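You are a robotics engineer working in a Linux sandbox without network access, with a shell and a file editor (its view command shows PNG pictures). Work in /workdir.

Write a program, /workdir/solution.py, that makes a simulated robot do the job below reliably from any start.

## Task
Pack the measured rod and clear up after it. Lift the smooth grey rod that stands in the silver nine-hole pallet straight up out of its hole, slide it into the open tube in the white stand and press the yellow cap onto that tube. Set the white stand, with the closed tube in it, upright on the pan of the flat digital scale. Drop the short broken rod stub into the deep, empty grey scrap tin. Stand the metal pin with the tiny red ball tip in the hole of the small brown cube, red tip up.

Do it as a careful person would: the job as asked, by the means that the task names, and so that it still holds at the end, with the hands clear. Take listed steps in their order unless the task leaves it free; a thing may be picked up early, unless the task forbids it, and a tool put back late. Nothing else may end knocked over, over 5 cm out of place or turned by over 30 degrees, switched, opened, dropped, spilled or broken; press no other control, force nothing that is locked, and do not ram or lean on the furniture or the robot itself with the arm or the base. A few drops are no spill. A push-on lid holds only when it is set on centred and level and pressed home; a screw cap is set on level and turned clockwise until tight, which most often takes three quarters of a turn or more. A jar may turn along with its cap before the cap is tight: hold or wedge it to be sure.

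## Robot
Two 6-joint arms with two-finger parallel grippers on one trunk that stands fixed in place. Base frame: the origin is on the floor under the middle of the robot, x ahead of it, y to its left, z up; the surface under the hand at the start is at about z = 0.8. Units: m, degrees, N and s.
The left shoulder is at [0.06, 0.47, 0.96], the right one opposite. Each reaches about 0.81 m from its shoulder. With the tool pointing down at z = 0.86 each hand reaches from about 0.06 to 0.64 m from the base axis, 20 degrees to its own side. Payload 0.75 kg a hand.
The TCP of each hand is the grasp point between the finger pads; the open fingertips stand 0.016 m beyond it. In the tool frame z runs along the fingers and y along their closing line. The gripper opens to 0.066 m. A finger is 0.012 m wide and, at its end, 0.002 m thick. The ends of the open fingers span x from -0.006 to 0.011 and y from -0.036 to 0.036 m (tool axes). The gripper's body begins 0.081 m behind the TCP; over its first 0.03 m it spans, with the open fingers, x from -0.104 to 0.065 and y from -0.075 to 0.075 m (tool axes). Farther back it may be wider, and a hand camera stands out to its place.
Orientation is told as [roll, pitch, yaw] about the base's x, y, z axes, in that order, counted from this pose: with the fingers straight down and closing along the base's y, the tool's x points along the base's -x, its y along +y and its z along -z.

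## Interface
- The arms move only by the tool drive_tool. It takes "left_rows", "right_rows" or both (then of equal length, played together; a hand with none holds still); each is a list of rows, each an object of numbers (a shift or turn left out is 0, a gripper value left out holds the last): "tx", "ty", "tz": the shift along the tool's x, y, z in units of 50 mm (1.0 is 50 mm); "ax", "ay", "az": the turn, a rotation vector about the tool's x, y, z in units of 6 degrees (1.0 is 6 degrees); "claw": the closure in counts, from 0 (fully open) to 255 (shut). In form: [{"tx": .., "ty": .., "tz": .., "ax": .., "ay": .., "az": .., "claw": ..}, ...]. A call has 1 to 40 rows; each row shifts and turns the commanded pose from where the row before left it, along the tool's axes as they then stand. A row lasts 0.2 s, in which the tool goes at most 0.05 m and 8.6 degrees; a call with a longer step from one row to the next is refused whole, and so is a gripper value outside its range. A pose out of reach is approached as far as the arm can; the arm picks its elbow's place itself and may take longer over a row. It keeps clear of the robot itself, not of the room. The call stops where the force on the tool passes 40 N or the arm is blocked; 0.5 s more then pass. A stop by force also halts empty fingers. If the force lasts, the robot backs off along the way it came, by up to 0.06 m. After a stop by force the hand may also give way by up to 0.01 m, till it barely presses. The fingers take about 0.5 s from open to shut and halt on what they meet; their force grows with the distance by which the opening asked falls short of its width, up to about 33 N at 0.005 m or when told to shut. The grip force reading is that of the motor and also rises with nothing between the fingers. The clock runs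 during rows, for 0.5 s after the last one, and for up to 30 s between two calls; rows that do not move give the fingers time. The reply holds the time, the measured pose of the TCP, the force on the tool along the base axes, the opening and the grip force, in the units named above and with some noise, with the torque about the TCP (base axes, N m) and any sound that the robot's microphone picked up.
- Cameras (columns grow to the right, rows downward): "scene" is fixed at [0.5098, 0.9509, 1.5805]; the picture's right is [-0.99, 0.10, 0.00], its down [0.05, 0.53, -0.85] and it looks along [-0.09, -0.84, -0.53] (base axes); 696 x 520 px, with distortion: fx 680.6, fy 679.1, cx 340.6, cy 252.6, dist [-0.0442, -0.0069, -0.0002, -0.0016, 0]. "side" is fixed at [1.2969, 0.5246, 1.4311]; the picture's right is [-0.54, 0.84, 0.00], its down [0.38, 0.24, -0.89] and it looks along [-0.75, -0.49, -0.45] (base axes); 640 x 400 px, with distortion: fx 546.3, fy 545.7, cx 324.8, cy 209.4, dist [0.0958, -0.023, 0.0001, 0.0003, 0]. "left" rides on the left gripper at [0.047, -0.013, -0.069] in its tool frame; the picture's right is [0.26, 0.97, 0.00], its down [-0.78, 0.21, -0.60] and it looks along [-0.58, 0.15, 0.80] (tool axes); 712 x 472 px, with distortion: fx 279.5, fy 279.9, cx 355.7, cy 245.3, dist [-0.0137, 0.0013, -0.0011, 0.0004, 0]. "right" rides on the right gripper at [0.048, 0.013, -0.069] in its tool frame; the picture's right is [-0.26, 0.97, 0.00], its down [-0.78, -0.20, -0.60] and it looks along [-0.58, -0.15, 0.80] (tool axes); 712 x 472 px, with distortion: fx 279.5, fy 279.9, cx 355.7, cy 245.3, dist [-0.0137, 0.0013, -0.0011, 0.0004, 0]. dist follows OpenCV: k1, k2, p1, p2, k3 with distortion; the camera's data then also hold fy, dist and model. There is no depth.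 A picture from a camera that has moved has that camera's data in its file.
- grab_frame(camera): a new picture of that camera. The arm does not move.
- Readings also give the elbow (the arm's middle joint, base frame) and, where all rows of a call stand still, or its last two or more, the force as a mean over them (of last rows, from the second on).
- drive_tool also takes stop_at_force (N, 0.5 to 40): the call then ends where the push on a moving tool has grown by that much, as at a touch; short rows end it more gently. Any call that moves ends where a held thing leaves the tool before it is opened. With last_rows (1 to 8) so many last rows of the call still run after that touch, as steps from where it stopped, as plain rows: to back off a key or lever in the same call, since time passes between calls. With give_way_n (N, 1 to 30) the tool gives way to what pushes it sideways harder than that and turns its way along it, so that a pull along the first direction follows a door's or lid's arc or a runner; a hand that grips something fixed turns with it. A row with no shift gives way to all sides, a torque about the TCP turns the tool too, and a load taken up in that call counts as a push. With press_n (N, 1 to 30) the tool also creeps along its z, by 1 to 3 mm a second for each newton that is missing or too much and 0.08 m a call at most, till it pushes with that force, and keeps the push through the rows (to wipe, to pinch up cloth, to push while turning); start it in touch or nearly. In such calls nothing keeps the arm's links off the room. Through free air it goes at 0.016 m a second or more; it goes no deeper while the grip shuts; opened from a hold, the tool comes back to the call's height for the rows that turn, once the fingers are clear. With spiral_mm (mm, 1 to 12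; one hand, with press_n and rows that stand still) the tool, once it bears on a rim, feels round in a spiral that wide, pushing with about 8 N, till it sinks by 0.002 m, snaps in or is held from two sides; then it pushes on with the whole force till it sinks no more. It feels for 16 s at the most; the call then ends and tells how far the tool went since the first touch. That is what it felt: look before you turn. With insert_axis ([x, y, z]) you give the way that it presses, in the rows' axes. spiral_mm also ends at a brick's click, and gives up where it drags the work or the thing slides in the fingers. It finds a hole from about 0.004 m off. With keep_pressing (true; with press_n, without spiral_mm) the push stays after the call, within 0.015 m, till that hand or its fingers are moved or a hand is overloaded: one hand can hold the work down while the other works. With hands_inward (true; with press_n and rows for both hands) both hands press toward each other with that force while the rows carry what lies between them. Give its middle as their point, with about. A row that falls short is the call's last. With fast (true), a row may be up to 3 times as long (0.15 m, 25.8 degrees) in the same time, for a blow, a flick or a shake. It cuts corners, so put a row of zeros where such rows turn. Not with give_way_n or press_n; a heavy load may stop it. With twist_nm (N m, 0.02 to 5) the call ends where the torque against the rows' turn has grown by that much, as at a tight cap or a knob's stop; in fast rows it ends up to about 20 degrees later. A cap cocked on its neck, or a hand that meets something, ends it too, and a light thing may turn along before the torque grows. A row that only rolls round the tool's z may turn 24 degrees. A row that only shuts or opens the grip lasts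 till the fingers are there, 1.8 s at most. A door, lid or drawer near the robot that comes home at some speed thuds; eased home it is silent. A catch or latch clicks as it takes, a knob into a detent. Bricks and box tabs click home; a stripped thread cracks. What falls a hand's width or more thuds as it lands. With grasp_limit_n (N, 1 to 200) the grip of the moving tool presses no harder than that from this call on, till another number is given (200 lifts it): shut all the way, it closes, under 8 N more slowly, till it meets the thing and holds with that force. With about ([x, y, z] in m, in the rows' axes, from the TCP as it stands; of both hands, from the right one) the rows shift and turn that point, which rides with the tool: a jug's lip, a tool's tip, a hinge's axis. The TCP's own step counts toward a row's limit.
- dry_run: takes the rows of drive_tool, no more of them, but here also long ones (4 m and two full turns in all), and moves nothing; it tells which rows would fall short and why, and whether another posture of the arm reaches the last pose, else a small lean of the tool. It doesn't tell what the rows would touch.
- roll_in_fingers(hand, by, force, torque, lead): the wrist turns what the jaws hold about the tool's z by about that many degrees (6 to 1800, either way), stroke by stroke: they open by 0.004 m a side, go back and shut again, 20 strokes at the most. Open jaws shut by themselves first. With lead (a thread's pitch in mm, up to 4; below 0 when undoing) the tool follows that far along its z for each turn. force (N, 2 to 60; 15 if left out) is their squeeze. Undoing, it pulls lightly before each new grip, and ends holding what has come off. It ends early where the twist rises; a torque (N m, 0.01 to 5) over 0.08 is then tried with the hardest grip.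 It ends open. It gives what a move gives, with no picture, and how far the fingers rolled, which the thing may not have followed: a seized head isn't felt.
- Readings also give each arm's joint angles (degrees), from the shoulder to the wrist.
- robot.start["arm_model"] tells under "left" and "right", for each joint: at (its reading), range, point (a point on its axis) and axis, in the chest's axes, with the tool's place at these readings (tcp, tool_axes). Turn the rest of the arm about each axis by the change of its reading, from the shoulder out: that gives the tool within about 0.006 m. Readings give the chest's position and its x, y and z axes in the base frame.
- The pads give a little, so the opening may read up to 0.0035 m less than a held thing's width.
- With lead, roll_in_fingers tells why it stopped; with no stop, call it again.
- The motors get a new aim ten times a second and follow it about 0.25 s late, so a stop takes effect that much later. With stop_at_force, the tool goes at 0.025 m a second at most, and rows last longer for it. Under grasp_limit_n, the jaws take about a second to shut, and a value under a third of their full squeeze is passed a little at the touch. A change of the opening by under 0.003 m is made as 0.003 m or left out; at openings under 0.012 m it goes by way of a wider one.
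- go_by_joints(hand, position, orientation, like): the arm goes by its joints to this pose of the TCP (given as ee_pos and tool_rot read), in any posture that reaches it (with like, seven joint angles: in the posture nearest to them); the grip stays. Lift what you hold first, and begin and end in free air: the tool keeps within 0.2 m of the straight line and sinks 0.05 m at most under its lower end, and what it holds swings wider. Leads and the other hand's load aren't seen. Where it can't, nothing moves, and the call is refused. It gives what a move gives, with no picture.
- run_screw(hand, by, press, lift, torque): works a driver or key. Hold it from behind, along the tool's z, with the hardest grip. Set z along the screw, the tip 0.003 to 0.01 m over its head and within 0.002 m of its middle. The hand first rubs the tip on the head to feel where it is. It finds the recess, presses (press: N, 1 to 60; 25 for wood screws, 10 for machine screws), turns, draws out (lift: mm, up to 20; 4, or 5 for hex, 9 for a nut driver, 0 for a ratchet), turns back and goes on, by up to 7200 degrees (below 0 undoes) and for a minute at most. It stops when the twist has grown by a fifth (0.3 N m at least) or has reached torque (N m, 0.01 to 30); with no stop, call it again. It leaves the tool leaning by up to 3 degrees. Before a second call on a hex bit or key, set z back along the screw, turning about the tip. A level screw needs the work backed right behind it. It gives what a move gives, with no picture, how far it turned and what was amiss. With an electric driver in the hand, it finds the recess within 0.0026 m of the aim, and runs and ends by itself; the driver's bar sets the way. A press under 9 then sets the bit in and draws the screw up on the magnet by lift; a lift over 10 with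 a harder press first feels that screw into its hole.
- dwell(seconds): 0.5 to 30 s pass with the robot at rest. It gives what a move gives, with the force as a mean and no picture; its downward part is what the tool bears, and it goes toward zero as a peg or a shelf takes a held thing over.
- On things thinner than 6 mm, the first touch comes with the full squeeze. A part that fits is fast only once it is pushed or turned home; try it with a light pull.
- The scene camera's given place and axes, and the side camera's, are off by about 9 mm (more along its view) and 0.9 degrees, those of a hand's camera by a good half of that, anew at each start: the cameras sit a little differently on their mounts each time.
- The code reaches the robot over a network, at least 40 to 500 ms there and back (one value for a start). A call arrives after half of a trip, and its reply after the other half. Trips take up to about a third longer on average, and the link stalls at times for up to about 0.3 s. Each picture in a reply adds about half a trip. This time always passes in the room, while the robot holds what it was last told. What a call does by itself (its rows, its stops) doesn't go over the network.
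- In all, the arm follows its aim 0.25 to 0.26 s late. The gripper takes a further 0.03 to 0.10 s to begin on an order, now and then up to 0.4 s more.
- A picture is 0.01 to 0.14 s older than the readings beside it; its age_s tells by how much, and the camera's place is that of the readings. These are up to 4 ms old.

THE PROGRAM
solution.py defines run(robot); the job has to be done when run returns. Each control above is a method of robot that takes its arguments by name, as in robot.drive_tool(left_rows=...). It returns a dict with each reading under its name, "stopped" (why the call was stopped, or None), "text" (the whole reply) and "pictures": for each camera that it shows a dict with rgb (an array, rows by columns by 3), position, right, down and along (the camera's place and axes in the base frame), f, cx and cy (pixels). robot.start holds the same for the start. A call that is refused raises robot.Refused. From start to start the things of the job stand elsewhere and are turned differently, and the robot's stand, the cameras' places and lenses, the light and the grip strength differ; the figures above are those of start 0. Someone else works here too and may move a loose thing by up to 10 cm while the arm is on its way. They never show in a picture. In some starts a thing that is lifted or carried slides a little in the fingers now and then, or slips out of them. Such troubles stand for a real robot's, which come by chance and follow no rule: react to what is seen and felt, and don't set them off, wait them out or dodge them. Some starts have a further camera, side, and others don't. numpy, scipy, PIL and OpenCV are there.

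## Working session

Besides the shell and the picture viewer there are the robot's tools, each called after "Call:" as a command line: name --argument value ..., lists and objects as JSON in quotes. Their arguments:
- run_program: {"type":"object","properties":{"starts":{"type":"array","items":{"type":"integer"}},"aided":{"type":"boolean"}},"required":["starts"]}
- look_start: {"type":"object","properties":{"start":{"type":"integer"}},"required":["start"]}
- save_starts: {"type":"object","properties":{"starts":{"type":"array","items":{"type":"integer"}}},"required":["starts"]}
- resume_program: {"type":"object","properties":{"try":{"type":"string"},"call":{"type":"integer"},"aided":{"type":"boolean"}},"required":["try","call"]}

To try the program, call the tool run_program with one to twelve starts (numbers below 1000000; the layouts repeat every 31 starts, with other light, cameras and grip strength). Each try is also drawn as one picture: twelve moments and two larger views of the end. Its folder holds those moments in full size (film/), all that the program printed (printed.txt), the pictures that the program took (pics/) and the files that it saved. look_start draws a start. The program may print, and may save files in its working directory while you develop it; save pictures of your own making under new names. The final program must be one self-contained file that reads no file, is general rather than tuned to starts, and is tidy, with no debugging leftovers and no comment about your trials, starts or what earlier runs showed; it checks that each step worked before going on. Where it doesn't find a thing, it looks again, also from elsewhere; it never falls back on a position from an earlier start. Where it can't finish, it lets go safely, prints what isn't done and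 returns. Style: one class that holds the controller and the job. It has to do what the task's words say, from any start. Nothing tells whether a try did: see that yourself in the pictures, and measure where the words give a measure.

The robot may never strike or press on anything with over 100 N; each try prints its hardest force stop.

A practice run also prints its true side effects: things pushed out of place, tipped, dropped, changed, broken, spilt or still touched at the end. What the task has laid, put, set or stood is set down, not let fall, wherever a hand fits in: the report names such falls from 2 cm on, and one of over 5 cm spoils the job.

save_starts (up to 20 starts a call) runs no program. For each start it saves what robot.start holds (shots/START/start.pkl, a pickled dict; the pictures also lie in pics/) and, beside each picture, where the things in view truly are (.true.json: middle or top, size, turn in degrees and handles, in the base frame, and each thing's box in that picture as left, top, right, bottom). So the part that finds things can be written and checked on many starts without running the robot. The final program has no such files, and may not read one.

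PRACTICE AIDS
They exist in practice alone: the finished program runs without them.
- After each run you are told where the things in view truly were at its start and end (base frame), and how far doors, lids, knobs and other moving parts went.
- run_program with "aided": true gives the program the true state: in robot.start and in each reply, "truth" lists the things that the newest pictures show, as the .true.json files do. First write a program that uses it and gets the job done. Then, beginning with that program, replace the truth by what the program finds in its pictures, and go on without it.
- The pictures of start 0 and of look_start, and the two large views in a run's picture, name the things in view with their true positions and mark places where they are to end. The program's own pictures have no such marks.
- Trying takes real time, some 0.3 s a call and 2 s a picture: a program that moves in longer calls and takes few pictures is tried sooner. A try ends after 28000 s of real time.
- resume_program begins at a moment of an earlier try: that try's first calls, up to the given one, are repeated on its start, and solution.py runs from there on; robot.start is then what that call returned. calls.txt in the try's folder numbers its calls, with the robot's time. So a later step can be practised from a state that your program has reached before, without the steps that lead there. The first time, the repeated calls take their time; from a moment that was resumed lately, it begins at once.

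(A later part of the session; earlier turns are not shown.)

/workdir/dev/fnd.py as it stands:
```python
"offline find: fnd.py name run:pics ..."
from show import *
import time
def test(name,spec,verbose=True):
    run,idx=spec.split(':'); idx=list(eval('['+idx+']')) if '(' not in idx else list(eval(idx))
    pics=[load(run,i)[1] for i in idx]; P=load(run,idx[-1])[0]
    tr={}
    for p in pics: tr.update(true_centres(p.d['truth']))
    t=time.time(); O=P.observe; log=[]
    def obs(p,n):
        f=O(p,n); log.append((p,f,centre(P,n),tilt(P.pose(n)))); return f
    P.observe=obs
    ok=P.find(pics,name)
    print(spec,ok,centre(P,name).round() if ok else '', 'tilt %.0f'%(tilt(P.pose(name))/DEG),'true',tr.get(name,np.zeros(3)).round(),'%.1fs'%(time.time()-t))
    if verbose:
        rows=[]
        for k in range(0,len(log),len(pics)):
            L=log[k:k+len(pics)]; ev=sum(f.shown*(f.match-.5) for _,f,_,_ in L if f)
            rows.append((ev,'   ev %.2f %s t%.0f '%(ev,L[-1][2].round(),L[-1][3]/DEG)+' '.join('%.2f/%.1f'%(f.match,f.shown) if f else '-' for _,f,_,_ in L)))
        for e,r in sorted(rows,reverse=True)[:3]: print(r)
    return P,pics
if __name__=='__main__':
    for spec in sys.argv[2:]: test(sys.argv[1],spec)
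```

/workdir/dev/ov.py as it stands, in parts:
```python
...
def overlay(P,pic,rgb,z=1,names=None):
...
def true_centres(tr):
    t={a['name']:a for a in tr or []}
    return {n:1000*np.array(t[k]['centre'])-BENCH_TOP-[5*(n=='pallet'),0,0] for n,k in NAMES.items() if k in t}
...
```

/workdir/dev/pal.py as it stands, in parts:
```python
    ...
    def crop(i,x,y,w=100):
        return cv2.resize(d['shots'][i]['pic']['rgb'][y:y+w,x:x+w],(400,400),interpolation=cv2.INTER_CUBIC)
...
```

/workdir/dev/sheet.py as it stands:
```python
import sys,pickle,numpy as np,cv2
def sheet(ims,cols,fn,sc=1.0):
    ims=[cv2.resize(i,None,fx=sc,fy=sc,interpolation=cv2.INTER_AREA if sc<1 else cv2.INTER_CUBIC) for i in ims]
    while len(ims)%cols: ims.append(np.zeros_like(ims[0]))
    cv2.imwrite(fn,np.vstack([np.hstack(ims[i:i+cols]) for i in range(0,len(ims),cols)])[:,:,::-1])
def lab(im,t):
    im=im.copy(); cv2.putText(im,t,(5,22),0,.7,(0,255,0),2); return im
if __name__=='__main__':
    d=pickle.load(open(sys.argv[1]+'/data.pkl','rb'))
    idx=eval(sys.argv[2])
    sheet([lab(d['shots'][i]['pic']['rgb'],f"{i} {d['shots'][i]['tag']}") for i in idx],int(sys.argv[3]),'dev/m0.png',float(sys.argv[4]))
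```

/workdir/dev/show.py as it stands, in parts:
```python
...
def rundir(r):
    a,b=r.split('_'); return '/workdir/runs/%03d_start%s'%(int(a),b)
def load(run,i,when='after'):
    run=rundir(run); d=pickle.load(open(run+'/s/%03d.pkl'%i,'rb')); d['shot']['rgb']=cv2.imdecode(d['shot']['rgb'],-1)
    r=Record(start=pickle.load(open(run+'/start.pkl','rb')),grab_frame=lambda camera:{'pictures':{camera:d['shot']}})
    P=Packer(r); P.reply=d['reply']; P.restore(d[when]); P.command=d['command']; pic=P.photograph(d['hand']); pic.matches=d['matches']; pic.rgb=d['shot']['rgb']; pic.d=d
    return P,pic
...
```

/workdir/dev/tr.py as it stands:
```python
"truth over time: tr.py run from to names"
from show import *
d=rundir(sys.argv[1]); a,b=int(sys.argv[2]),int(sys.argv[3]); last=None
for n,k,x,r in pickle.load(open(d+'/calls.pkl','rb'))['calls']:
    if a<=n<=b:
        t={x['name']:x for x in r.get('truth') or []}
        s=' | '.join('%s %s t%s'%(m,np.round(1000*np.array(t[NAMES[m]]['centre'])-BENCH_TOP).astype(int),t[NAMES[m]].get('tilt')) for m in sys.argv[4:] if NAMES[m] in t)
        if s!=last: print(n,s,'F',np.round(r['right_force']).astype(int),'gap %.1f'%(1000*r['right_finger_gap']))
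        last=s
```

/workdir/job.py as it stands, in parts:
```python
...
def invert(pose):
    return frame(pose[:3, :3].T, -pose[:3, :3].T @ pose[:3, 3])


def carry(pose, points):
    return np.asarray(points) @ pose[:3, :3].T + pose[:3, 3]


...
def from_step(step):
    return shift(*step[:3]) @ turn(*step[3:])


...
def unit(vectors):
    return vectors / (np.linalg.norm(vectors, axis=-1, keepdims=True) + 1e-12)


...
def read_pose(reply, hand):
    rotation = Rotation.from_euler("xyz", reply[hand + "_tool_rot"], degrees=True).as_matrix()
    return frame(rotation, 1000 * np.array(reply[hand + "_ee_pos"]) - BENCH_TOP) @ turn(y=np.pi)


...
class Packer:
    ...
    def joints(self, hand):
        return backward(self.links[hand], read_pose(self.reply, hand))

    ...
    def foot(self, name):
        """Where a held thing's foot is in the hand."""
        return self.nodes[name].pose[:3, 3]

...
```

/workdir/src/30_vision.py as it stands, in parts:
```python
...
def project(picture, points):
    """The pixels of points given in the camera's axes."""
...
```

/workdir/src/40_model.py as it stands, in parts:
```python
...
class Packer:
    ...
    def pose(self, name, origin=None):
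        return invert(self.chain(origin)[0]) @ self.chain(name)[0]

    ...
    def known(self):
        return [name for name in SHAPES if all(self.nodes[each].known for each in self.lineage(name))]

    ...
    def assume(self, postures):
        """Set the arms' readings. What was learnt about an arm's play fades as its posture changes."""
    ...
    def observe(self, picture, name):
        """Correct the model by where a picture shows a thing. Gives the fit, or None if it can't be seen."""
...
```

```bash
cd /workdir/dev && W=170 ./lg 19_16 50 61 | grep -v "relax\|^[0-9]* [<>] \(steer\|slide\)"; ./py tr.py 19_16 50 66 rod | cut -c1-120; ./py - <<'E'
from show import *
for run,ns in (('19_16',[59]),('19_10',[311,347])):
  for n,k,x,r in pickle.load(open(rundir(run)+'/calls.pkl','rb'))['calls']:
    if n in ns: print(run,n,len(x['right_rows']),r['stopped'],'|',r['text'][:300])
E
```

```text
50 . r 2 [517.0 -352.3 133.8] lag [-1.3 0.5 -6.2] gap 34.0 Fz 7 miss [0.3 -0.4 -1.7] rot [0.2 -0.6 0.1] 
51 . r 1 [517.2 -351.9 132.7] lag [-1.2 -0.1 -6.5] gap 34.0 Fz 7 miss [0.1 -0.8 -0.6] rot [0.2 -0.6 0.1] 
52 . r 0 [517.6 -351.8 132.6] lag [-1.6 -0.1 -6.4] gap 9.1 Fz 9 
53 PIC 21 r pallet 0.95 scale 0.87 stand 0.97 tube 0.80 rod 0.90 | rod in hand [37.0 -0.2 80.6] ax [25.0 0.2]
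54 . r 1 [516.7 -353.1 133.0] lag [2.1 1.7 17.7] gap 9.0 Fz -12 miss [1.1 0.8 27.7] rot [-0.3 -0.3 0.1] 
55 . r 4 [516.5 -352.7 138.7] lag [2.8 1.8 19.0] gap 9.0 Fz -13 miss [1.2 0.4 22.0] rot [-0.2 -0.5 -0.1] 
56 . r 4 [516.9 -352.6 145.9] lag [3.0 2.0 18.8] gap 9.0 Fz -11 miss [0.8 0.5 14.8] rot [-0.1 -0.6 -0.0] 
57 . r 4 [516.9 -352.6 151.9] lag [3.4 2.2 19.9] gap 9.0 Fz -10 miss [0.8 0.4 8.8] rot [-0.2 -0.7 -0.1] 
58 . r 4 [519.2 -352.1 159.5] lag [1.6 1.9 19.3] gap 9.0 Fz -11 miss [-1.5 0.5 1.2] rot [-0.2 -0.6 -0.2] 
58 < pick right cpu 2.4
58 JOINTS pick rod [ 14 10 100 3 45 2]
59 STOPPED stopped in row 5 (right hand): the held thing left the tool; the commanded pose is now the measured one
59 SETBACK the rod slipped out of the fingers
59 > pack_rod
59 > search rod
60 . r 10 [482.8 -356.8 252.9] lag [5.2 2.6 -11.1] gap 65.7 Fz -5 
61 PIC 22 r pallet 0.93 scale 0.96 stand 0.92 cap 0.84 pin 0.78 stub 1.00 
50 rod [ 519 -342   94] t0 F [3 1 7] gap 34.0
54 rod [ 518 -342   94] t0 F [  2  -1 -12] gap 9.0
55 rod [ 518 -342   99] t0 F [  2  -1 -13] gap 9.0
56 rod [ 518 -342  107] t0 F [  1   0 -11] gap 9.0
57 rod [ 519 -342  113] t0 F [  0  -1 -10] gap 9.0
58 rod [ 521 -341  120] t0 F [ -1  -1 -11] gap 9.0
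59 rod [ 563 -389   43] t144 F [18  6  3] gap 0.0
19_16 59 13 stopped in row 5 (right hand): the held thing left the tool; the commanded pose is now the measured one | t: 164.2
left_ee_pos: [0.281, 0.4335, 1.0776]
left_tool_rot: [-4.3, -2.3, 1.0]
left_force: [1.7, -2.5, 0.7]
left_ft_torque: [0.09, -0.11, 0.02]
left_finger_gap: 0.066
left_grip_force: 0.1
left_joint angles: [5.8, -27.4, 0.0, 113.1, 4.0, 91.6, 6.8]
left_elbow: [-0.0248, 0.479, 1.2539]
right_ee_pos: [
19_10 311 15 stopped in row 5 (right hand): the held thing left the tool; the commanded pose is now the measured one | t: 537.8
left_ee_pos: [0.3008, 0.4312, 1.0768]
left_tool_rot: [0.8, -0.6, 0.0]
left_force: [0.2, 0.1, -0.5]
left_ft_torque: [0.0, -0.02, 0.0]
left_finger_gap: 0.0659
left_grip_force: 0.1
left_joint angles: [9.9, -21.9, 0.0, 108.9, -0.8, 92.7, 9.8]
left_elbow: [0.004, 0.48, 1.261]
right_ee_pos: [0.54
19_10 347 15 stopped in row 5 (right hand): the held thing left the tool; the commanded pose is now the measured one | t: 617.2
left_ee_pos: [0.3008, 0.4312, 1.0768]
left_tool_rot: [0.8, -0.6, 0.0]
left_force: [0.8, -0.2, -0.1]
left_ft_torque: [0.0, 0.04, -0.04]
left_finger_gap: 0.0659
left_grip_force: 0.0
left_joint angles: [9.9, -21.9, 0.0, 108.9, -0.8, 92.7, 9.8]
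left_elbow: [0.004, 0.48, 1.261]
right_ee_pos: [0.
```

```bash
cd /workdir/dev && cat > slips.py <<'E'
from show import *
for d in sorted(glob.glob('/workdir/runs/0*')):
    try: C=pickle.load(open(d+'/calls.pkl','rb'))['calls']
    except Exception: continue
    for i,(n,k,x,r) in enumerate(C):
        if r.get('stopped') and 'left the tool' in r['stopped']:
            h='right' if 'right_rows' in x else 'left'
            j=max(j for j in range(i+1) if any(w.get('claw')==255 for w in C[j][2].get(h+'_rows',[])))
            p0=1000*np.array(C[j][3][h+'_ee_pos']); row=int(r['stopped'].split('row ')[1].split()[0]) if 'row' in r['stopped'] else 0
            P=read_pose(C[i-1][3],h); L=[]
            for w in x[h+'_rows'][:row]:
                P=P@from_step(np.array([w.get(a,0) for a in('tx','ty','tz','ax','ay','az')])*np.repeat([50,6*DEG],3)); L.append((P[:3,3]+BENCH_TOP-p0).round().astype(int).tolist())
            print(d.split('/')[-1],n,'gap0 %.0f'%(1000*C[j][3][h+'_finger_gap']),'grip',C[j][3][h+'_grip_force'],'dt %.1f'%(r['t']-C[j][3]['t']),'row',row,'/',len(x[h+'_rows']),'before',(1000*np.array(C[i-1][3][h+'_ee_pos'])-p0).round(),'at',(1000*np.array(r[h+'_ee_pos'])-p0).round(),L[-4:],r.get('heard'))
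E
./py slips.py
```

```text
010_start13 53 gap0 9 grip 32.9 dt 6.9 row 5 / 5 before [-0. -1. 20.] at [-0.  0. 32.] [[0, 0, 25], [0, 0, 28], [0, 0, 30], [0, 0, 30]] None
016_start22 357 gap0 9 grip 23.6 dt 5.1 row 8 / 40 before [0. 1. 8.] at [  0.   5. 134.] [[2, 5, 129], [4, 5, 118], [0, 8, 134], [-3, 10, 138]] thud
017_start11 363 gap0 40 grip 22.0 dt 6.3 row 6 / 22 before [-1. -0.  9.] at [ 2.  9. 62.] [[-4, 0, 45], [-4, 0, 45], [-4, 4, 24], [-3, 11, 24]] None
017_start22 477 gap0 40 grip 24.2 dt 5.5 row 5 / 25 before [-0.  0. 10.] at [ 0.  6. 56.] [[-1, 3, 53], [-1, 3, 53], [0, 3, 34], [1, 9, 33]] None
019_start10 311 gap0 40 grip 27.8 dt 9.1 row 5 / 15 before [-1. -0.  9.] at [ 7. 10. 50.] [[-2, -1, 36], [-2, -1, 36], [0, 11, 15], [4, 24, 14]] None
019_start10 347 gap0 40 grip 27.3 dt 9.1 row 5 / 15 before [-1.  0.  8.] at [ 2.  9. 49.] [[-3, -5, 42], [-3, -5, 42], [-2, 6, 21], [3, 19, 20]] None
019_start16 59 gap0 9 grip 32.9 dt 10.7 row 5 / 13 before [ 1.  0. 27.] at [ 7. 15. 70.] [[1, 0, 72], [1, 0, 72], [11, 22, 54], [18, 43, 53]] None
```

```bash
cd /workdir/dev && cat > grips.py <<'E'
from show import *
for d in sorted(glob.glob('/workdir/runs/0*'),key=lambda d:(int(d.split('start')[1]),d)):
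    try: C=pickle.load(open(d+'/calls.pkl','rb'))['calls']
    except Exception: continue
    out=[]
    for i,(n,k,x,r) in enumerate(C):
        h='right' if 'right_rows' in x else 'left'
        if any(w.get('claw')==255 for w in x.get(h+'_rows',[])): out.append('%.0f'%(1000*r[h+'_finger_gap'])+('(%.0fN)'%r[h+'_grip_force'] if r[h+'_finger_gap']>.035 else ''))
        if r.get('stopped') and 'left the tool' in r['stopped']: out[-1]+='!!'
    if len(out)>2 or '!!' in ''.join(out): print(d.split('/')[-1],*out)
E
./py grips.py
```

```text
010_start0 9 23 40(33N)
016_start0 9 24 17 10 9
017_start0 9 23 40(33N) 11 8
017_start4 9 24 23 24 11 8
018_start4 9 24 9
016_start7 9 24 40(22N) 10 9
017_start7 9 9 25
019_start7 9 24 40(22N) 10 9
019_start8 9 23 40(33N) 40(33N) 40(33N) 40(33N) 40(33N) 40(33N) 40(33N) 40(33N) 11
018_start9 9 23 9
019_start10 9 24 40(28N)!! 40(27N)!! 40(28N) 11 9
016_start11 9 24 40(22N) 11 9
017_start11 9 23 40(22N)!! 40(22N) 11 9
019_start12 9 23 40(32N) 11 9
010_start13 9!! 23 40(33N)
016_start13 9 23 40(33N) 11 9
019_start14 9 25 40(25N) 40(25N) 40(25N) 40(25N) 40(25N) 40(25N) 11 11 9
019_start16 9!! 10 9
019_start17 9 23 40(32N) 11 9
010_start22 9 23 40(23N)
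016_start22 9 24 40(24N) 11 9!!
017_start22 9 23 23 40(24N)!! 40(24N) 11 9
019_start24 9 23 40(27N) 11 9
016_start27 9 23 40(21N) 11 9
017_start27 9 24 40(21N) 40(21N) 40(21N) 40(21N) 40(21N) 40(21N) 11 9
018_start27 9 24 9
```

```bash
cd /workdir/dev && ./py - <<'E'
from show import *
ims=[]
for run in ('19_8','19_14','19_7'):
    for f in sorted(glob.glob(rundir(run)+'/s/*.pkl'))[38:60]:
        d=pickle.load(open(f,'rb'))
        if d['hand']=='scene' and len(ims)<dict(zip(('19_8','19_14','19_7'),(2,4,6)))[run]:
            P,pic=load(run,int(f[-7:-4])); fit=P.observe(pic,'scale'); print(run,f[-7:],d['call'],fit and (round(fit.match,2),round(fit.shown,2)))
            ims.append(overlay(P,pic,pic.rgb,2,['scale'])[200:800,350:1000])
sheet(ims,3,'m0.png')
E
```

```text
19_8 046.pkl 281 (np.float64(0.68), np.float64(1.0))
19_8 051.pkl 300 (np.float64(0.59), np.float64(0.97))
19_14 046.pkl 264 (np.float64(0.99), np.float64(1.0))
19_14 051.pkl 283 (np.float64(0.49), np.float64(0.92))
19_7 049.pkl 309 (np.float64(0.41), np.float64(1.0))
```

View /workdir/dev/m0.png

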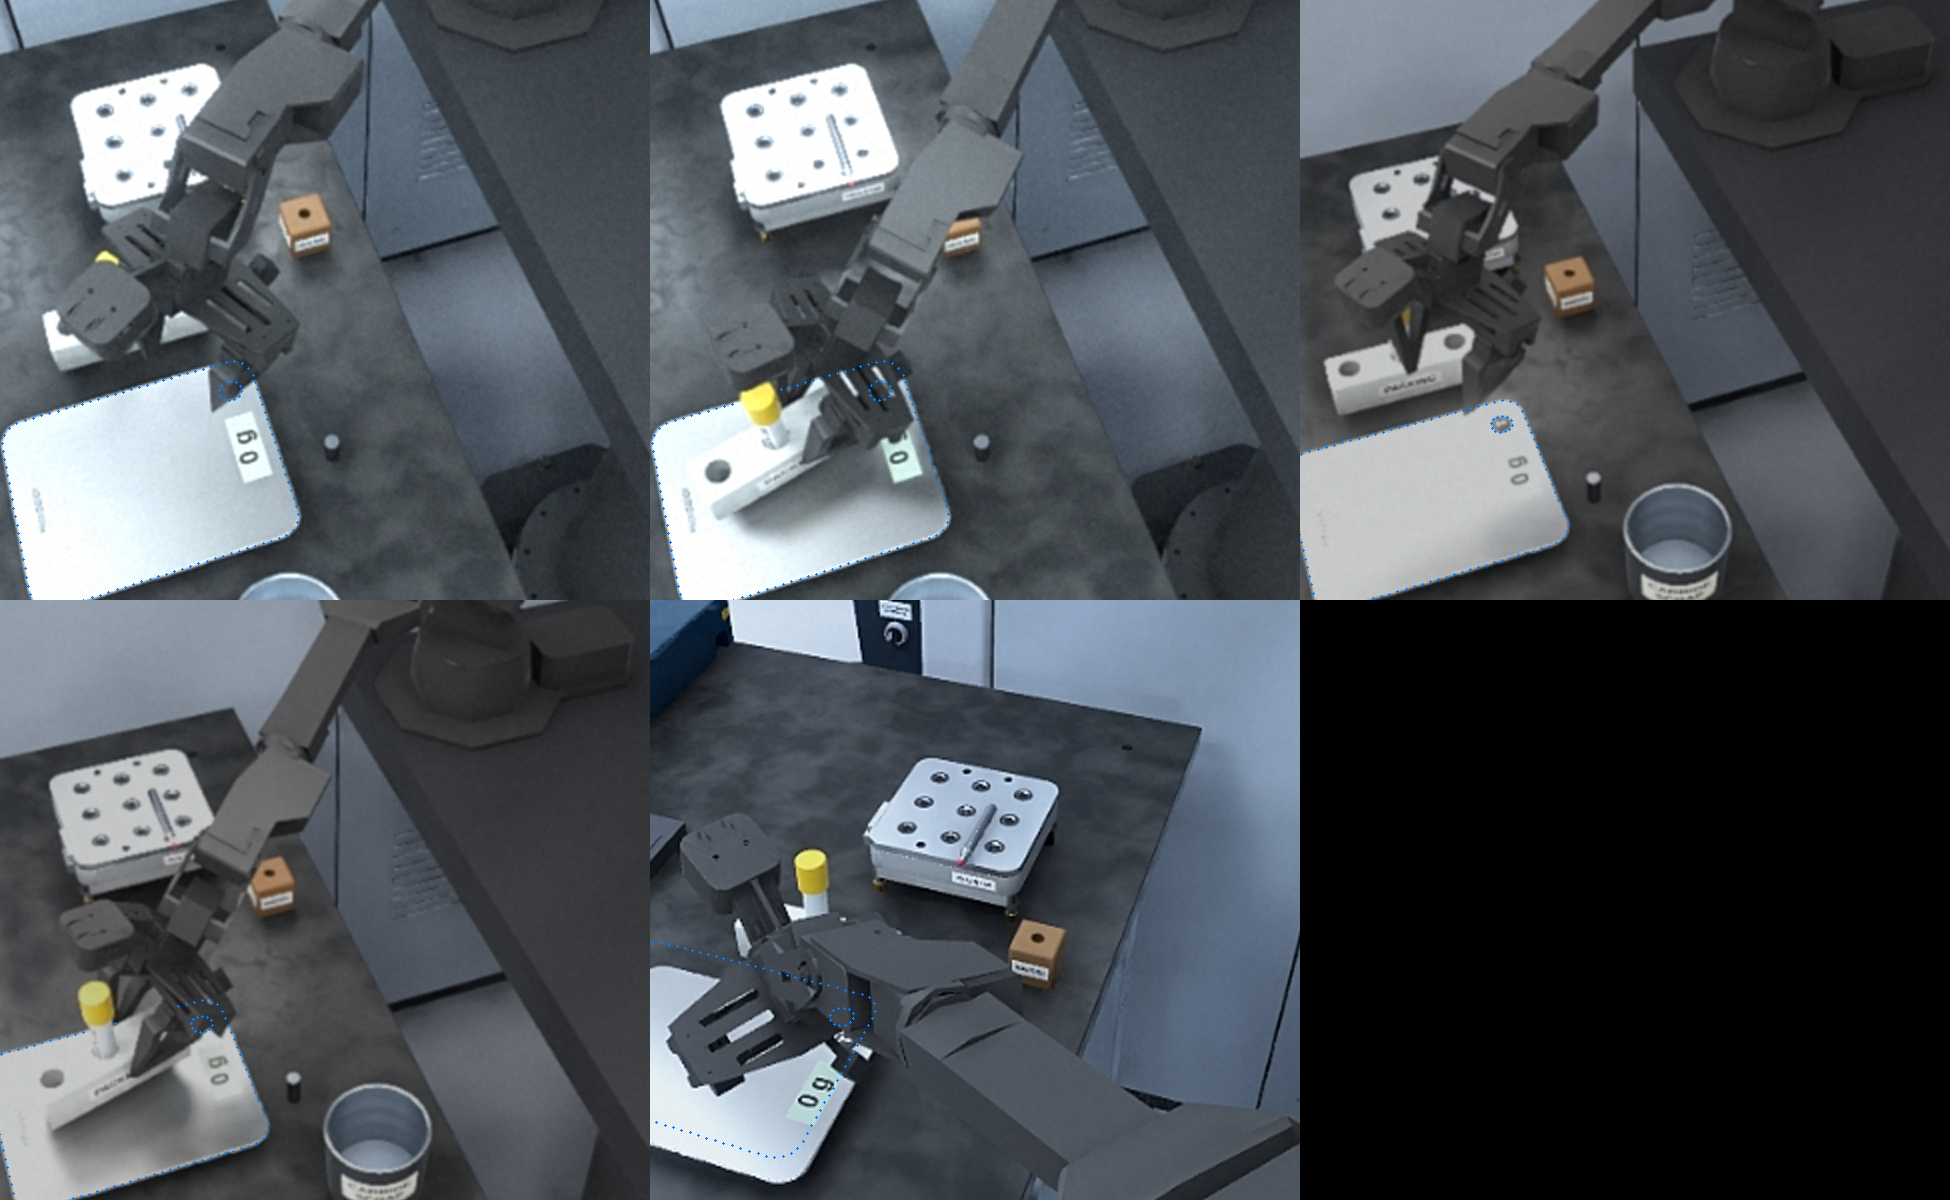

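```bash
cd /workdir/dev && cat > crop.py <<'E'
"crop.py name 'run:pics ...' cols zoom half [ov]: crops around the true place"
from show import *
name=sys.argv[1]; z=float(sys.argv[4]); h=int(sys.argv[5]); ims=[]
for spec in sys.argv[2].split():
    run,idx=spec.split(':'); idx=eval(idx); idx=[idx] if isinstance(idx,int) else idx
    L=[load(run,i) for i in idx]; c=None
    for P,p in L: c=true_centres(p.d['truth']).get(name) if c is None else c
    for i,(P,p) in zip(idx,L):
        c=true_centres(p.d['truth']).get(name,c)
        u=(project(p,carry(invert(P.pose(p.camera)),c)).clip(0,p.size)*z).astype(int); H=int(h*z)
        im=np.pad(overlay(P,p,p.rgb,z,[name] if len(sys.argv)>6 and name in P.known() else []),((H,H),(H,H),(0,0)))
        ims.append(lab(im[u[1]:u[1]+2*H,u[0]:u[0]+2*H].copy(),'%s:%d'%(run,i)))
sheet(ims,int(sys.argv[3]),'m0.png')
E
grep PIC ../runs/019_start8/log.txt | tail -12 | cut -c1-110;  ./py crop.py rod "19_16:22,23,24,25,26,27,28,34" 4 2.5 75
```

```text
603  PIC 113 l scale 0.99 stand 1.00 tin 0.82 
605  PIC 114 l pallet 0.88 scale 0.92 stand 1.00 cube 0.89 cap 1.00 tube 0.93 pin 0.83 tin 0.87 
608   PIC 115 r pallet 0.97 pin 0.07 
610     PIC 116 r pallet 0.95 scale 1.00 stand 1.00 cube 1.00 pin 0.03 
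612     PIC 117 r pallet 0.93 pin 0.06 
614     PIC 118 r pallet 0.94 scale 1.00 stand 1.00 cube 0.96 tin 0.91 cap 0.97 tube 0.92 pin 0.01 
616     PIC 119 r pallet 0.95 scale 1.00 stand 1.00 cube 0.96 
618     PIC 120 r pallet 0.88 scale 0.97 stand 1.00 cube 1.00 cap 0.97 
620     PIC 121 r pallet 0.95 scale 1.00 stand 0.98 cube 0.94 cap 0.86 
622     PIC 122 r pallet 0.93 scale 1.00 stand 1.00 cube 0.96 tin 0.95 cap 0.97 tube 0.85 
624     PIC 123 r pallet 0.93 cube 1.00 pin 0.88 
626     PIC 124 r pallet 0.95 stand 1.00 cube 1.00 pin 0.76 
```

View /workdir/dev/m0.png

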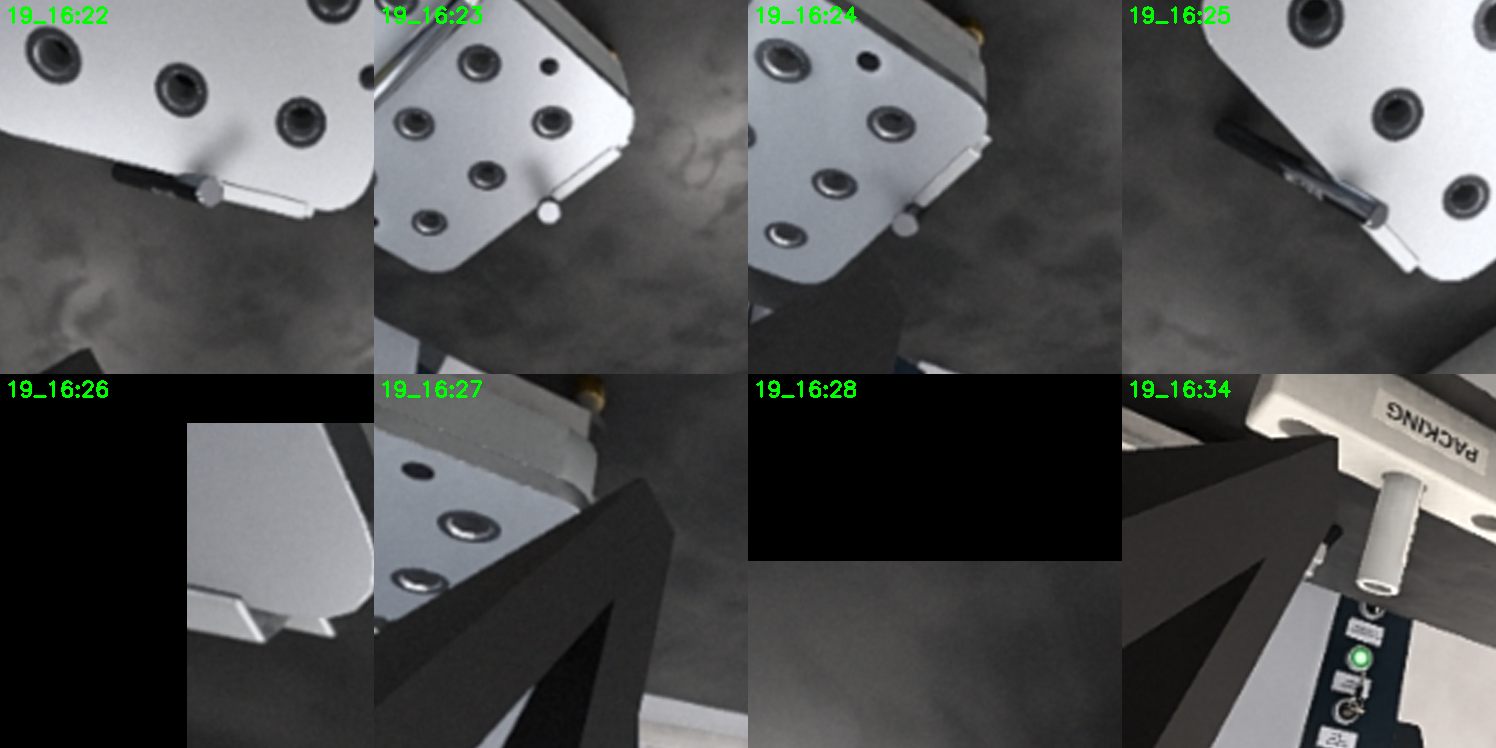

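```bash
cd /workdir/dev
cat > pics.py <<'E'
"weakest matches by context"
import sys,glob,re,collections
S=collections.defaultdict(list)
for f in sorted(sum([glob.glob('/workdir/runs/%s_*/log.txt'%a) for a in sys.argv[1:]],[])):
    ctx=None
    for l in open(f):
        w=l.split()
        if len(w)<3: continue
        if w[1]=='>' and w[2] in('pick','enter','release'): ctx=(w[2],w[3] if w[2]=='pick' else w[4]); k=0
        elif w[1]=='<' and w[2]=='pick': ctx=('to',ctx[1]); k=0
        elif w[1]=='>' and w[2] in('relocate','search','confirm','calibrate') or w[1] in('TRIAL','SETBACK'): ctx=ctx and ('x',ctx[1])
        elif w[1]=='PIC' and ctx and ctx[0]!='x':
            m=dict(re.findall(r'(\w+) (\d\.\d\d)',l)); S[ctx+(k,)].append(m); k+=1
for c,L in sorted(S.items()):
    n=c[1]; names=[n]+({'rod':['tube','stand'],'cap':['tube','stand'],'pin':['cube'],'stub':['tin'],'stand':['scale']}[n] if c[0]!='pick' else ['pallet']*(n=='rod'))
    print(*c,len(L),' | '.join(x+' '+' '.join(sorted(m.get(x,'  -')[2:] if m.get(x)!='1.00' else '99' for m in L)[:5]) for x in names))
E
./py pics.py 019
```

```text
enter cap 0 22 cap 71 72 73 73 73 | tube 85 87 87 87 88 | stand 96 97 99 99 99
enter cap 1 22 cap 76 76 76 77 77 | tube 44 60 60 65 66 | stand - - 90 94 97
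enter cap 2 8 cap 77 81 81 81 82 | tube 84 87 87 88 88 | stand 96 98 98 99 99
enter pin 0 21 pin 58 59 59 60 61 | cube - - - 87 88
enter pin 1 21 pin 54 58 59 60 60 | cube - - - 92 93
enter rod 0 21 rod 73 76 79 81 81 | tube 63 71 73 78 81 | stand 90 92 92 97 98
enter rod 1 21 rod 78 80 81 82 86 | tube 75 75 76 80 81 | stand 90 91 92 94 98
enter rod 2 5 rod 80 89 91 93 93 | tube - 75 83 88 92 | stand 96 98 99 99 99
pick cap 0 7 cap 92 92 92 98 99
pick cap 1 7 cap 97 97 98 98 98
pick cap 2 7 cap 76 77 78 78 78
pick pin 0 8 pin 07 78 83 83 83
pick pin 1 7 pin 79 84 87 88 88
pick pin 2 7 pin 73 76 76 78 78
pick rod 0 8 rod 91 93 94 94 94 | pallet - - - 92 93
pick rod 1 8 rod 94 94 95 95 95 | pallet - - 91 92 93
pick rod 2 8 rod 72 76 88 88 90 | pallet - - 88 91 94
pick stand 0 22 stand 46 60 72 92 94
pick stand 1 20 stand 00 73 86 89 89
pick stand 2 20 stand 19 37 88 88 88
pick stub 0 9 stub 94 96 97 98 98
pick stub 1 9 stub 92 93 94 96 97
pick stub 2 9 stub 71 77 79 86 86
release cap 0 7 cap 99 99 99 99 99 | tube - - - - - | stand 90 96 98 99 99
release pin 0 7 pin 70 74 79 80 82 | cube 95 98 99 99 99
release rod 0 7 rod 72 86 86 90 94 | tube 76 77 85 90 92 | stand 91 98 99 99 99
release stand 0 19 stand 68 75 77 82 90 | scale 75 77 77 79 79
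release stub 0 1 stub 97 | tin -
to cap 0 7 cap 78 78 78 82 83 | tube 75 78 82 89 94 | stand 93 98 99 99 99
to pin 0 7 pin 57 61 70 71 73 | cube - - - 81 87
to rod 0 7 rod 67 85 86 87 91 | tube - - 70 71 75 | stand - 97 99 99 99
to stand 0 19 stand 24 47 73 75 76 | scale - - - - -
to stub 0 9 stub 82 83 84 84 84 | tin 07 74 77 80 83
to stub 1 8 stub - - - - - | tin 78 79 81 82 87
to stub 2 8 stub - - - - - | tin 85 87 87 90 90
to stub 3 1 stub - | tin 93
```

```bash
cd /workdir/dev && for r in 19_17:186:296; do IFS=: read a b c <<<$r; W=150 ./lg $a $b $c | grep -B1 "PIC\|< slide" | grep "^[0-9]* \.\|PIC" | sed 's/lag.*Fz/Fz/; s/rot.*//; s/pallet [0-9.]* //; s/scale [0-9.]* //'; done
```

```text
187 . r 2 [491.7 -201.9 125.5] Fz 6 miss [-0.4 0.1 -0.5] 
188 PIC 36 r stand 1.00 tube 0.85 cap 0.73 | cap in hand [4.5 0.3 19.3] ax [14.4 -0.2]
192 . r 1 [488.9 -203.5 118.3] Fz 5 miss [-0.1 -0.1 0.9] 
195 . r 1 [490.8 -202.7 113.9] Fz 1 miss [0.5 0.3 0.5] 
199 . r 1 [496.3 -199.5 113.6] Fz -1 miss [0.1 0.7 -0.9] 
203 . r 2 [503.2 -194.2 113.1] Fz 16 miss [-2.7 0.2 -4.6] 
204 PIC 37 r stand 1.00 tube 0.60!31 cap 0.80 | cap in hand [4.5 0.3 19.3] ax [14.4 -0.2]
211 . r 2 [502.8 -194.2 139.9] Fz -7 miss [-0.5 0.1 1.1] 
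212 PIC 38 r rod 0.50 stand 0.99 tube 0.87 cap 0.81 | cap in hand [4.5 0.3 19.3] ax [14.4 -0.1]
218 . r 2 [492.6 -203.5 126.1] Fz 8 miss [-0.8 0.4 -1.0] 
219 PIC 39 r stand 1.00 tube 0.89 cap 0.73 | cap in hand [4.6 0.3 19.3] ax [14.4 -0.1]
223 . r 1 [489.0 -205.6 118.0] Fz 6 miss [0.4 0.2 1.1] 
226 . r 1 [490.3 -204.9 113.5] Fz 1 miss [1.4 0.4 0.9] 
231 . r 1 [496.2 -200.6 113.2] Fz -1 miss [0.1 -0.0 -0.5] 
235 . r 2 [503.7 -195.2 112.9] Fz 16 miss [-3.0 -0.3 -4.4] 
236 PIC 40 r stand 1.00 tube 0.70!38 cap 0.82 | cap in hand [4.6 0.4 19.3] ax [14.4 -0.1]
243 . r 2 [503.1 -195.5 140.7] Fz -8 miss [0.1 -0.1 0.4] 
244 PIC 41 r rod 0.48 stand 1.00 tube 0.88 cap 0.82 | cap in hand [4.6 0.4 19.3] ax [14.3 -0.1]
251 . r 1 [491.5 -202.3 125.2] Fz 6 miss [0.1 -1.2 0.0] 
252 PIC 42 r stand 1.00 tube 0.96 cap 0.73 | cap in hand [4.7 0.4 19.3] ax [14.3 -0.1]
256 . r 1 [489.4 -205.6 118.2] Fz 5 miss [0.4 0.4 1.0] 
259 . r 1 [490.6 -204.8 113.7] Fz 2 miss [1.6 0.4 0.8] 
263 . r 1 [497.1 -200.1 113.9] Fz -2 miss [-0.4 0.1 -1.1] 
269 . r 2 [503.1 -195.4 112.7] Fz 16 miss [-2.2 -0.6 -4.2] 
270 PIC 43 r stand 1.00 tube 0.66!14 cap 0.81 | cap in hand [4.7 0.4 19.3] ax [14.3 -0.1]
278 . r 1 [502.8 -195.6 140.5] Fz -8 miss [0.3 -0.7 0.6] 
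279 PIC 44 r rod 0.55 stand 0.98 tube 0.87 cap 0.82 | cap in hand [4.7 0.4 19.3] ax [14.3 -0.1]
284 . r 1 [491.9 -203.9 124.8] Fz 6 miss [0.7 0.3 0.5] 
285 PIC 45 r stand 1.00 tube 0.90 cap 0.71 | cap in hand [4.7 0.4 19.3] ax [14.3 -0.1]
289 . r 1 [490.5 -205.5 119.3] Fz 5 miss [-0.3 0.9 -0.0] 
292 . r 1 [491.1 -204.1 114.5] Fz 2 miss [1.1 0.1 -0.0] 
```

```bash
cd /workdir/dev && cat > capt.py <<'E'
"per enter trial: model foot relative to the rim, in (along, across, over), per call"
from show import *
name=sys.argv[1]; target=SEATS[name][0]
for d in sorted(glob.glob('/workdir/runs/%s_*'%sys.argv[2])):
    run='%d_%s'%(int(d.split('/')[-1][:3]),d.split('start')[1]); L=[l.split() for l in open(d+'/log.txt')]
    C={n:r for n,k,x,r in pickle.load(open(d+'/calls.pkl','rb'))['calls']}; on=False
    for w in L:
        if w[1:3]==['>','enter'] and w[4]==name: on=True; pics=[]; hand=w[3]; ends=[]
        elif on and w[1]=='PIC': pics.append((int(w[0]),int(w[2])))
        elif on and w[1:3]==['<','slide'] and len(pics)==1: ends.append(int(w[0]))
        elif on and w[1:3]==['<','enter']:
            on=False; P,p=load(run,pics[0][1]); top=P.top(target)
            way=unit(P.pose(hand)[:3,:3]@(P.foot(name)-P.nodes[hand+' camera'].pose[:3,3])*[1,1,0]); A=np.array([way,np.cross(UP,way),UP]); out=[]
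            for n in range(ends[-3] if len(ends)>2 else ends[0]-2,pics[1][0]):
                if n>ends[-2]+2 and n!=ends[-1]: continue
                P.reply=C[n]; P.assume({hand:P.joints(hand)}); v=A@(P.pose(name)[:3,3]-top); out.append('%.1f,%.1f,%.1f'%tuple(v)+(' |' if n in ends else ''))
            Q=load(run,pics[1][1])[0]; e=A@(Q.pose(name)[:3,3]-Q.top(target))
            print(run,pics[1][1],'+' if w[3]=='True' else '-',*out,'seen %.1f,%.1f,%.1f'%tuple(e),'tube moved %.1f,%.1f'%tuple((A@(Q.top(target)-top))[:2]))
E
./py capt.py cap 019; ./py crop.py cap "19_17:36,37,40,43,46" 5 3 60
```

```text
19_10 37 - -2.9,0.1,-0.6 | -1.7,-0.1,-0.2 0.2,0.3,0.8 2.3,0.4,0.8 3.9,0.2,-1.1 | 6.0,0.4,-0.3 6.5,0.4,-0.5 8.0,0.5,-1.4 | seen 4.5,0.3,1.8 tube moved 2.5,0.2
19_10 40 + -1.4,-1.3,1.3 | -1.0,-1.1,0.4 -0.3,-1.0,0.2 1.6,-0.0,0.3 2.9,0.1,0.3 4.2,0.2,0.3 | 7.4,0.8,-0.4 8.3,0.8,-0.7 6.9,1.1,-4.6 | seen 9.6,-1.1,-4.5 tube moved -2.7,2.7
19_10 43 + -2.6,-0.8,1.1 | -1.8,-1.4,0.9 -0.2,-1.5,0.6 1.5,-0.7,0.8 3.5,0.3,-1.2 | 5.1,0.2,-4.6 | seen 4.1,0.1,-4.1 tube moved 0.9,0.1
19_12 37 + -2.6,-0.1,0.2 | -1.2,-0.3,0.2 0.3,-0.1,-0.1 1.6,-0.1,-0.8 3.5,0.2,-0.8 | 6.5,1.8,-0.2 8.6,1.5,-0.7 5.8,0.3,-5.6 | seen 2.7,0.1,-4.9 tube moved 2.9,0.0
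19_12 40 + -2.5,0.7,0.8 | -1.7,0.2,0.2 -0.1,0.1,0.7 1.6,0.2,0.8 4.0,0.5,0.5 | 4.4,1.0,-4.1 4.6,0.6,-4.3 | seen 1.3,0.1,-4.4 tube moved 3.2,0.5
19_12 43 + -2.8,-0.0,1.4 | -2.3,-0.2,0.3 -0.7,-0.2,0.2 1.8,-0.1,0.9 2.9,0.1,0.4 3.3,0.1,0.2 4.2,0.1,-0.0 | 5.5,2.0,-4.0 5.5,1.6,-4.2 | seen 7.9,1.5,-4.0 tube moved -1.6,0.0
19_14 37 + -2.7,0.3,-0.2 | -0.7,-0.0,-0.3 0.0,-0.0,-0.8 3.5,-0.0,-0.1 4.1,-0.0,-1.1 | 4.9,0.5,-4.0 5.4,0.5,-5.7 | seen 2.3,-0.0,-5.4 tube moved 2.4,0.6
19_14 40 + -3.2,-0.0,0.9 | -3.0,-0.2,-0.3 -1.6,-0.5,0.7 -0.4,-0.6,-0.3 1.5,-0.7,-0.4 3.8,-0.1,0.2 | 5.9,-0.2,-3.4 6.5,0.1,-5.4 | seen 7.7,0.3,-2.6 tube moved -1.8,0.0
19_14 43 + -1.8,-0.5,-0.0 | -0.8,-0.4,-0.7 1.3,-0.1,-0.2 2.6,-0.2,-0.0 2.9,0.5,-1.3 4.1,0.6,-2.4 | 6.0,-0.4,-4.1 5.9,-0.1,-5.3 | seen 2.1,-0.1,-5.1 tube moved 3.3,0.0
19_17 37 - -2.5,-0.2,0.5 | -1.6,-0.3,0.1 -0.2,-0.3,0.1 1.4,-0.3,-0.0 3.9,-0.7,0.2 | 6.7,-0.8,-0.5 7.7,-0.6,-0.8 7.7,-0.3,-1.1 | seen 6.6,0.1,-1.1 tube moved 0.1,-0.1
19_17 40 - -3.5,-0.3,0.3 | -1.5,-0.5,0.2 -0.3,-0.4,0.1 1.5,-0.4,-0.0 3.1,-0.3,-0.0 3.9,0.0,0.1 | 7.3,-0.1,-0.2 7.5,0.0,-0.3 8.0,0.1,-1.0 | seen 4.7,-0.2,1.9 tube moved 2.5,0.4
19_17 43 - -3.6,-0.3,0.6 | -1.3,-0.4,0.2 -0.6,-0.5,-0.3 2.0,-0.3,0.3 4.4,-0.1,0.8 | 6.6,0.1,0.1 7.2,0.2,-0.1 7.2,0.4,-1.1 | seen 7.0,-0.6,-1.4 tube moved -0.1,0.4
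19_17 46 + -3.1,-0.0,1.2 | -3.2,-0.2,0.6 -2.5,0.1,-0.7 -0.3,-0.3,-0.1 2.8,-0.2,0.9 2.9,-0.4,-0.5 4.9,0.6,-0.3 | 5.8,-0.9,-0.6 6.7,-0.9,-0.4 5.2,0.0,-6.6 | seen 1.0,-0.1,-6.8 tube moved 3.1,0.4
19_24 38 - -3.1,-0.3,0.9 | -2.2,-0.4,-0.3 0.2,-0.1,0.2 1.5,0.2,-0.3 3.9,0.4,-0.0 | 5.4,0.2,0.4 7.2,0.2,-0.1 8.3,0.6,-1.4 | seen 4.6,0.3,1.4 tube moved 3.3,0.3
19_24 41 + -2.9,1.2,0.4 | -1.6,1.0,-0.4 -0.3,0.1,-0.6 2.1,-0.2,-0.9 3.7,0.1,-0.1 | 5.9,-0.7,-0.2 7.5,-0.9,-0.1 6.2,-1.4,-5.8 | seen 10.4,-1.5,-5.1 tube moved -4.6,0.3
19_24 44 + -3.1,-0.2,-0.3 | -1.3,0.3,-0.2 0.5,0.5,0.2 1.6,0.4,0.1 3.3,0.5,-0.0 3.7,0.3,-1.0 | 6.0,-0.9,-3.8 6.9,-1.0,-4.9 | seen 6.5,-0.6,-5.5 tube moved 0.1,-0.0
19_7 40 - -2.6,0.5,0.1 | -2.1,0.4,-1.0 0.2,-0.4,-0.7 1.7,-0.5,-0.5 3.4,-0.5,-0.4 3.7,-0.5,-0.4 | 6.2,-0.2,-0.5 6.3,0.2,-0.6 7.5,0.4,-2.0 | seen 4.9,-0.3,1.0 tube moved 2.9,0.8
19_7 43 - -2.4,-0.9,0.7 | -1.7,-1.0,0.3 -0.2,-0.4,-0.2 2.1,0.1,0.4 3.2,0.1,-0.0 4.6,0.1,-0.3 | 6.1,-0.0,-0.3 6.5,0.1,-0.4 7.5,0.4,-1.6 | seen 4.4,-0.2,1.4 tube moved 3.2,0.8
19_7 46 + -2.3,-1.0,1.7 | -0.4,-0.5,2.0 0.8,-0.7,1.9 3.0,-0.6,2.3 3.1,-0.4,2.3 4.0,-0.1,2.3 4.5,0.1,2.3 | 5.7,0.0,-1.0 7.4,0.7,-1.1 5.9,0.1,-4.9 | seen 3.2,0.2,-4.6 tube moved 1.2,-0.0
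19_8 37 - -1.9,0.5,0.7 | -1.4,0.3,0.0 0.7,0.5,0.4 1.3,0.5,0.3 3.5,0.3,0.5 | 5.9,0.5,0.7 7.1,0.7,0.2 7.6,1.1,-0.5 | seen 4.8,0.5,1.7 tube moved 1.9,0.8
19_8 40 + -1.2,0.2,1.2 | -0.7,-0.1,0.4 1.2,0.2,0.6 2.4,0.2,0.2 4.0,0.1,-0.1 | 6.8,1.1,-0.4 7.1,1.0,-0.6 5.9,0.6,-4.5 | seen 8.0,1.3,-3.2 tube moved -0.5,-0.0
19_8 43 + -1.3,-0.0,1.0 | -0.3,0.1,0.5 1.4,0.2,-1.2 2.3,0.3,-1.3 3.2,-0.0,-1.2 | 4.9,0.2,-4.2 5.5,-0.1,-5.1 | seen 9.3,-1.4,-5.1 tube moved -3.8,1.3
```

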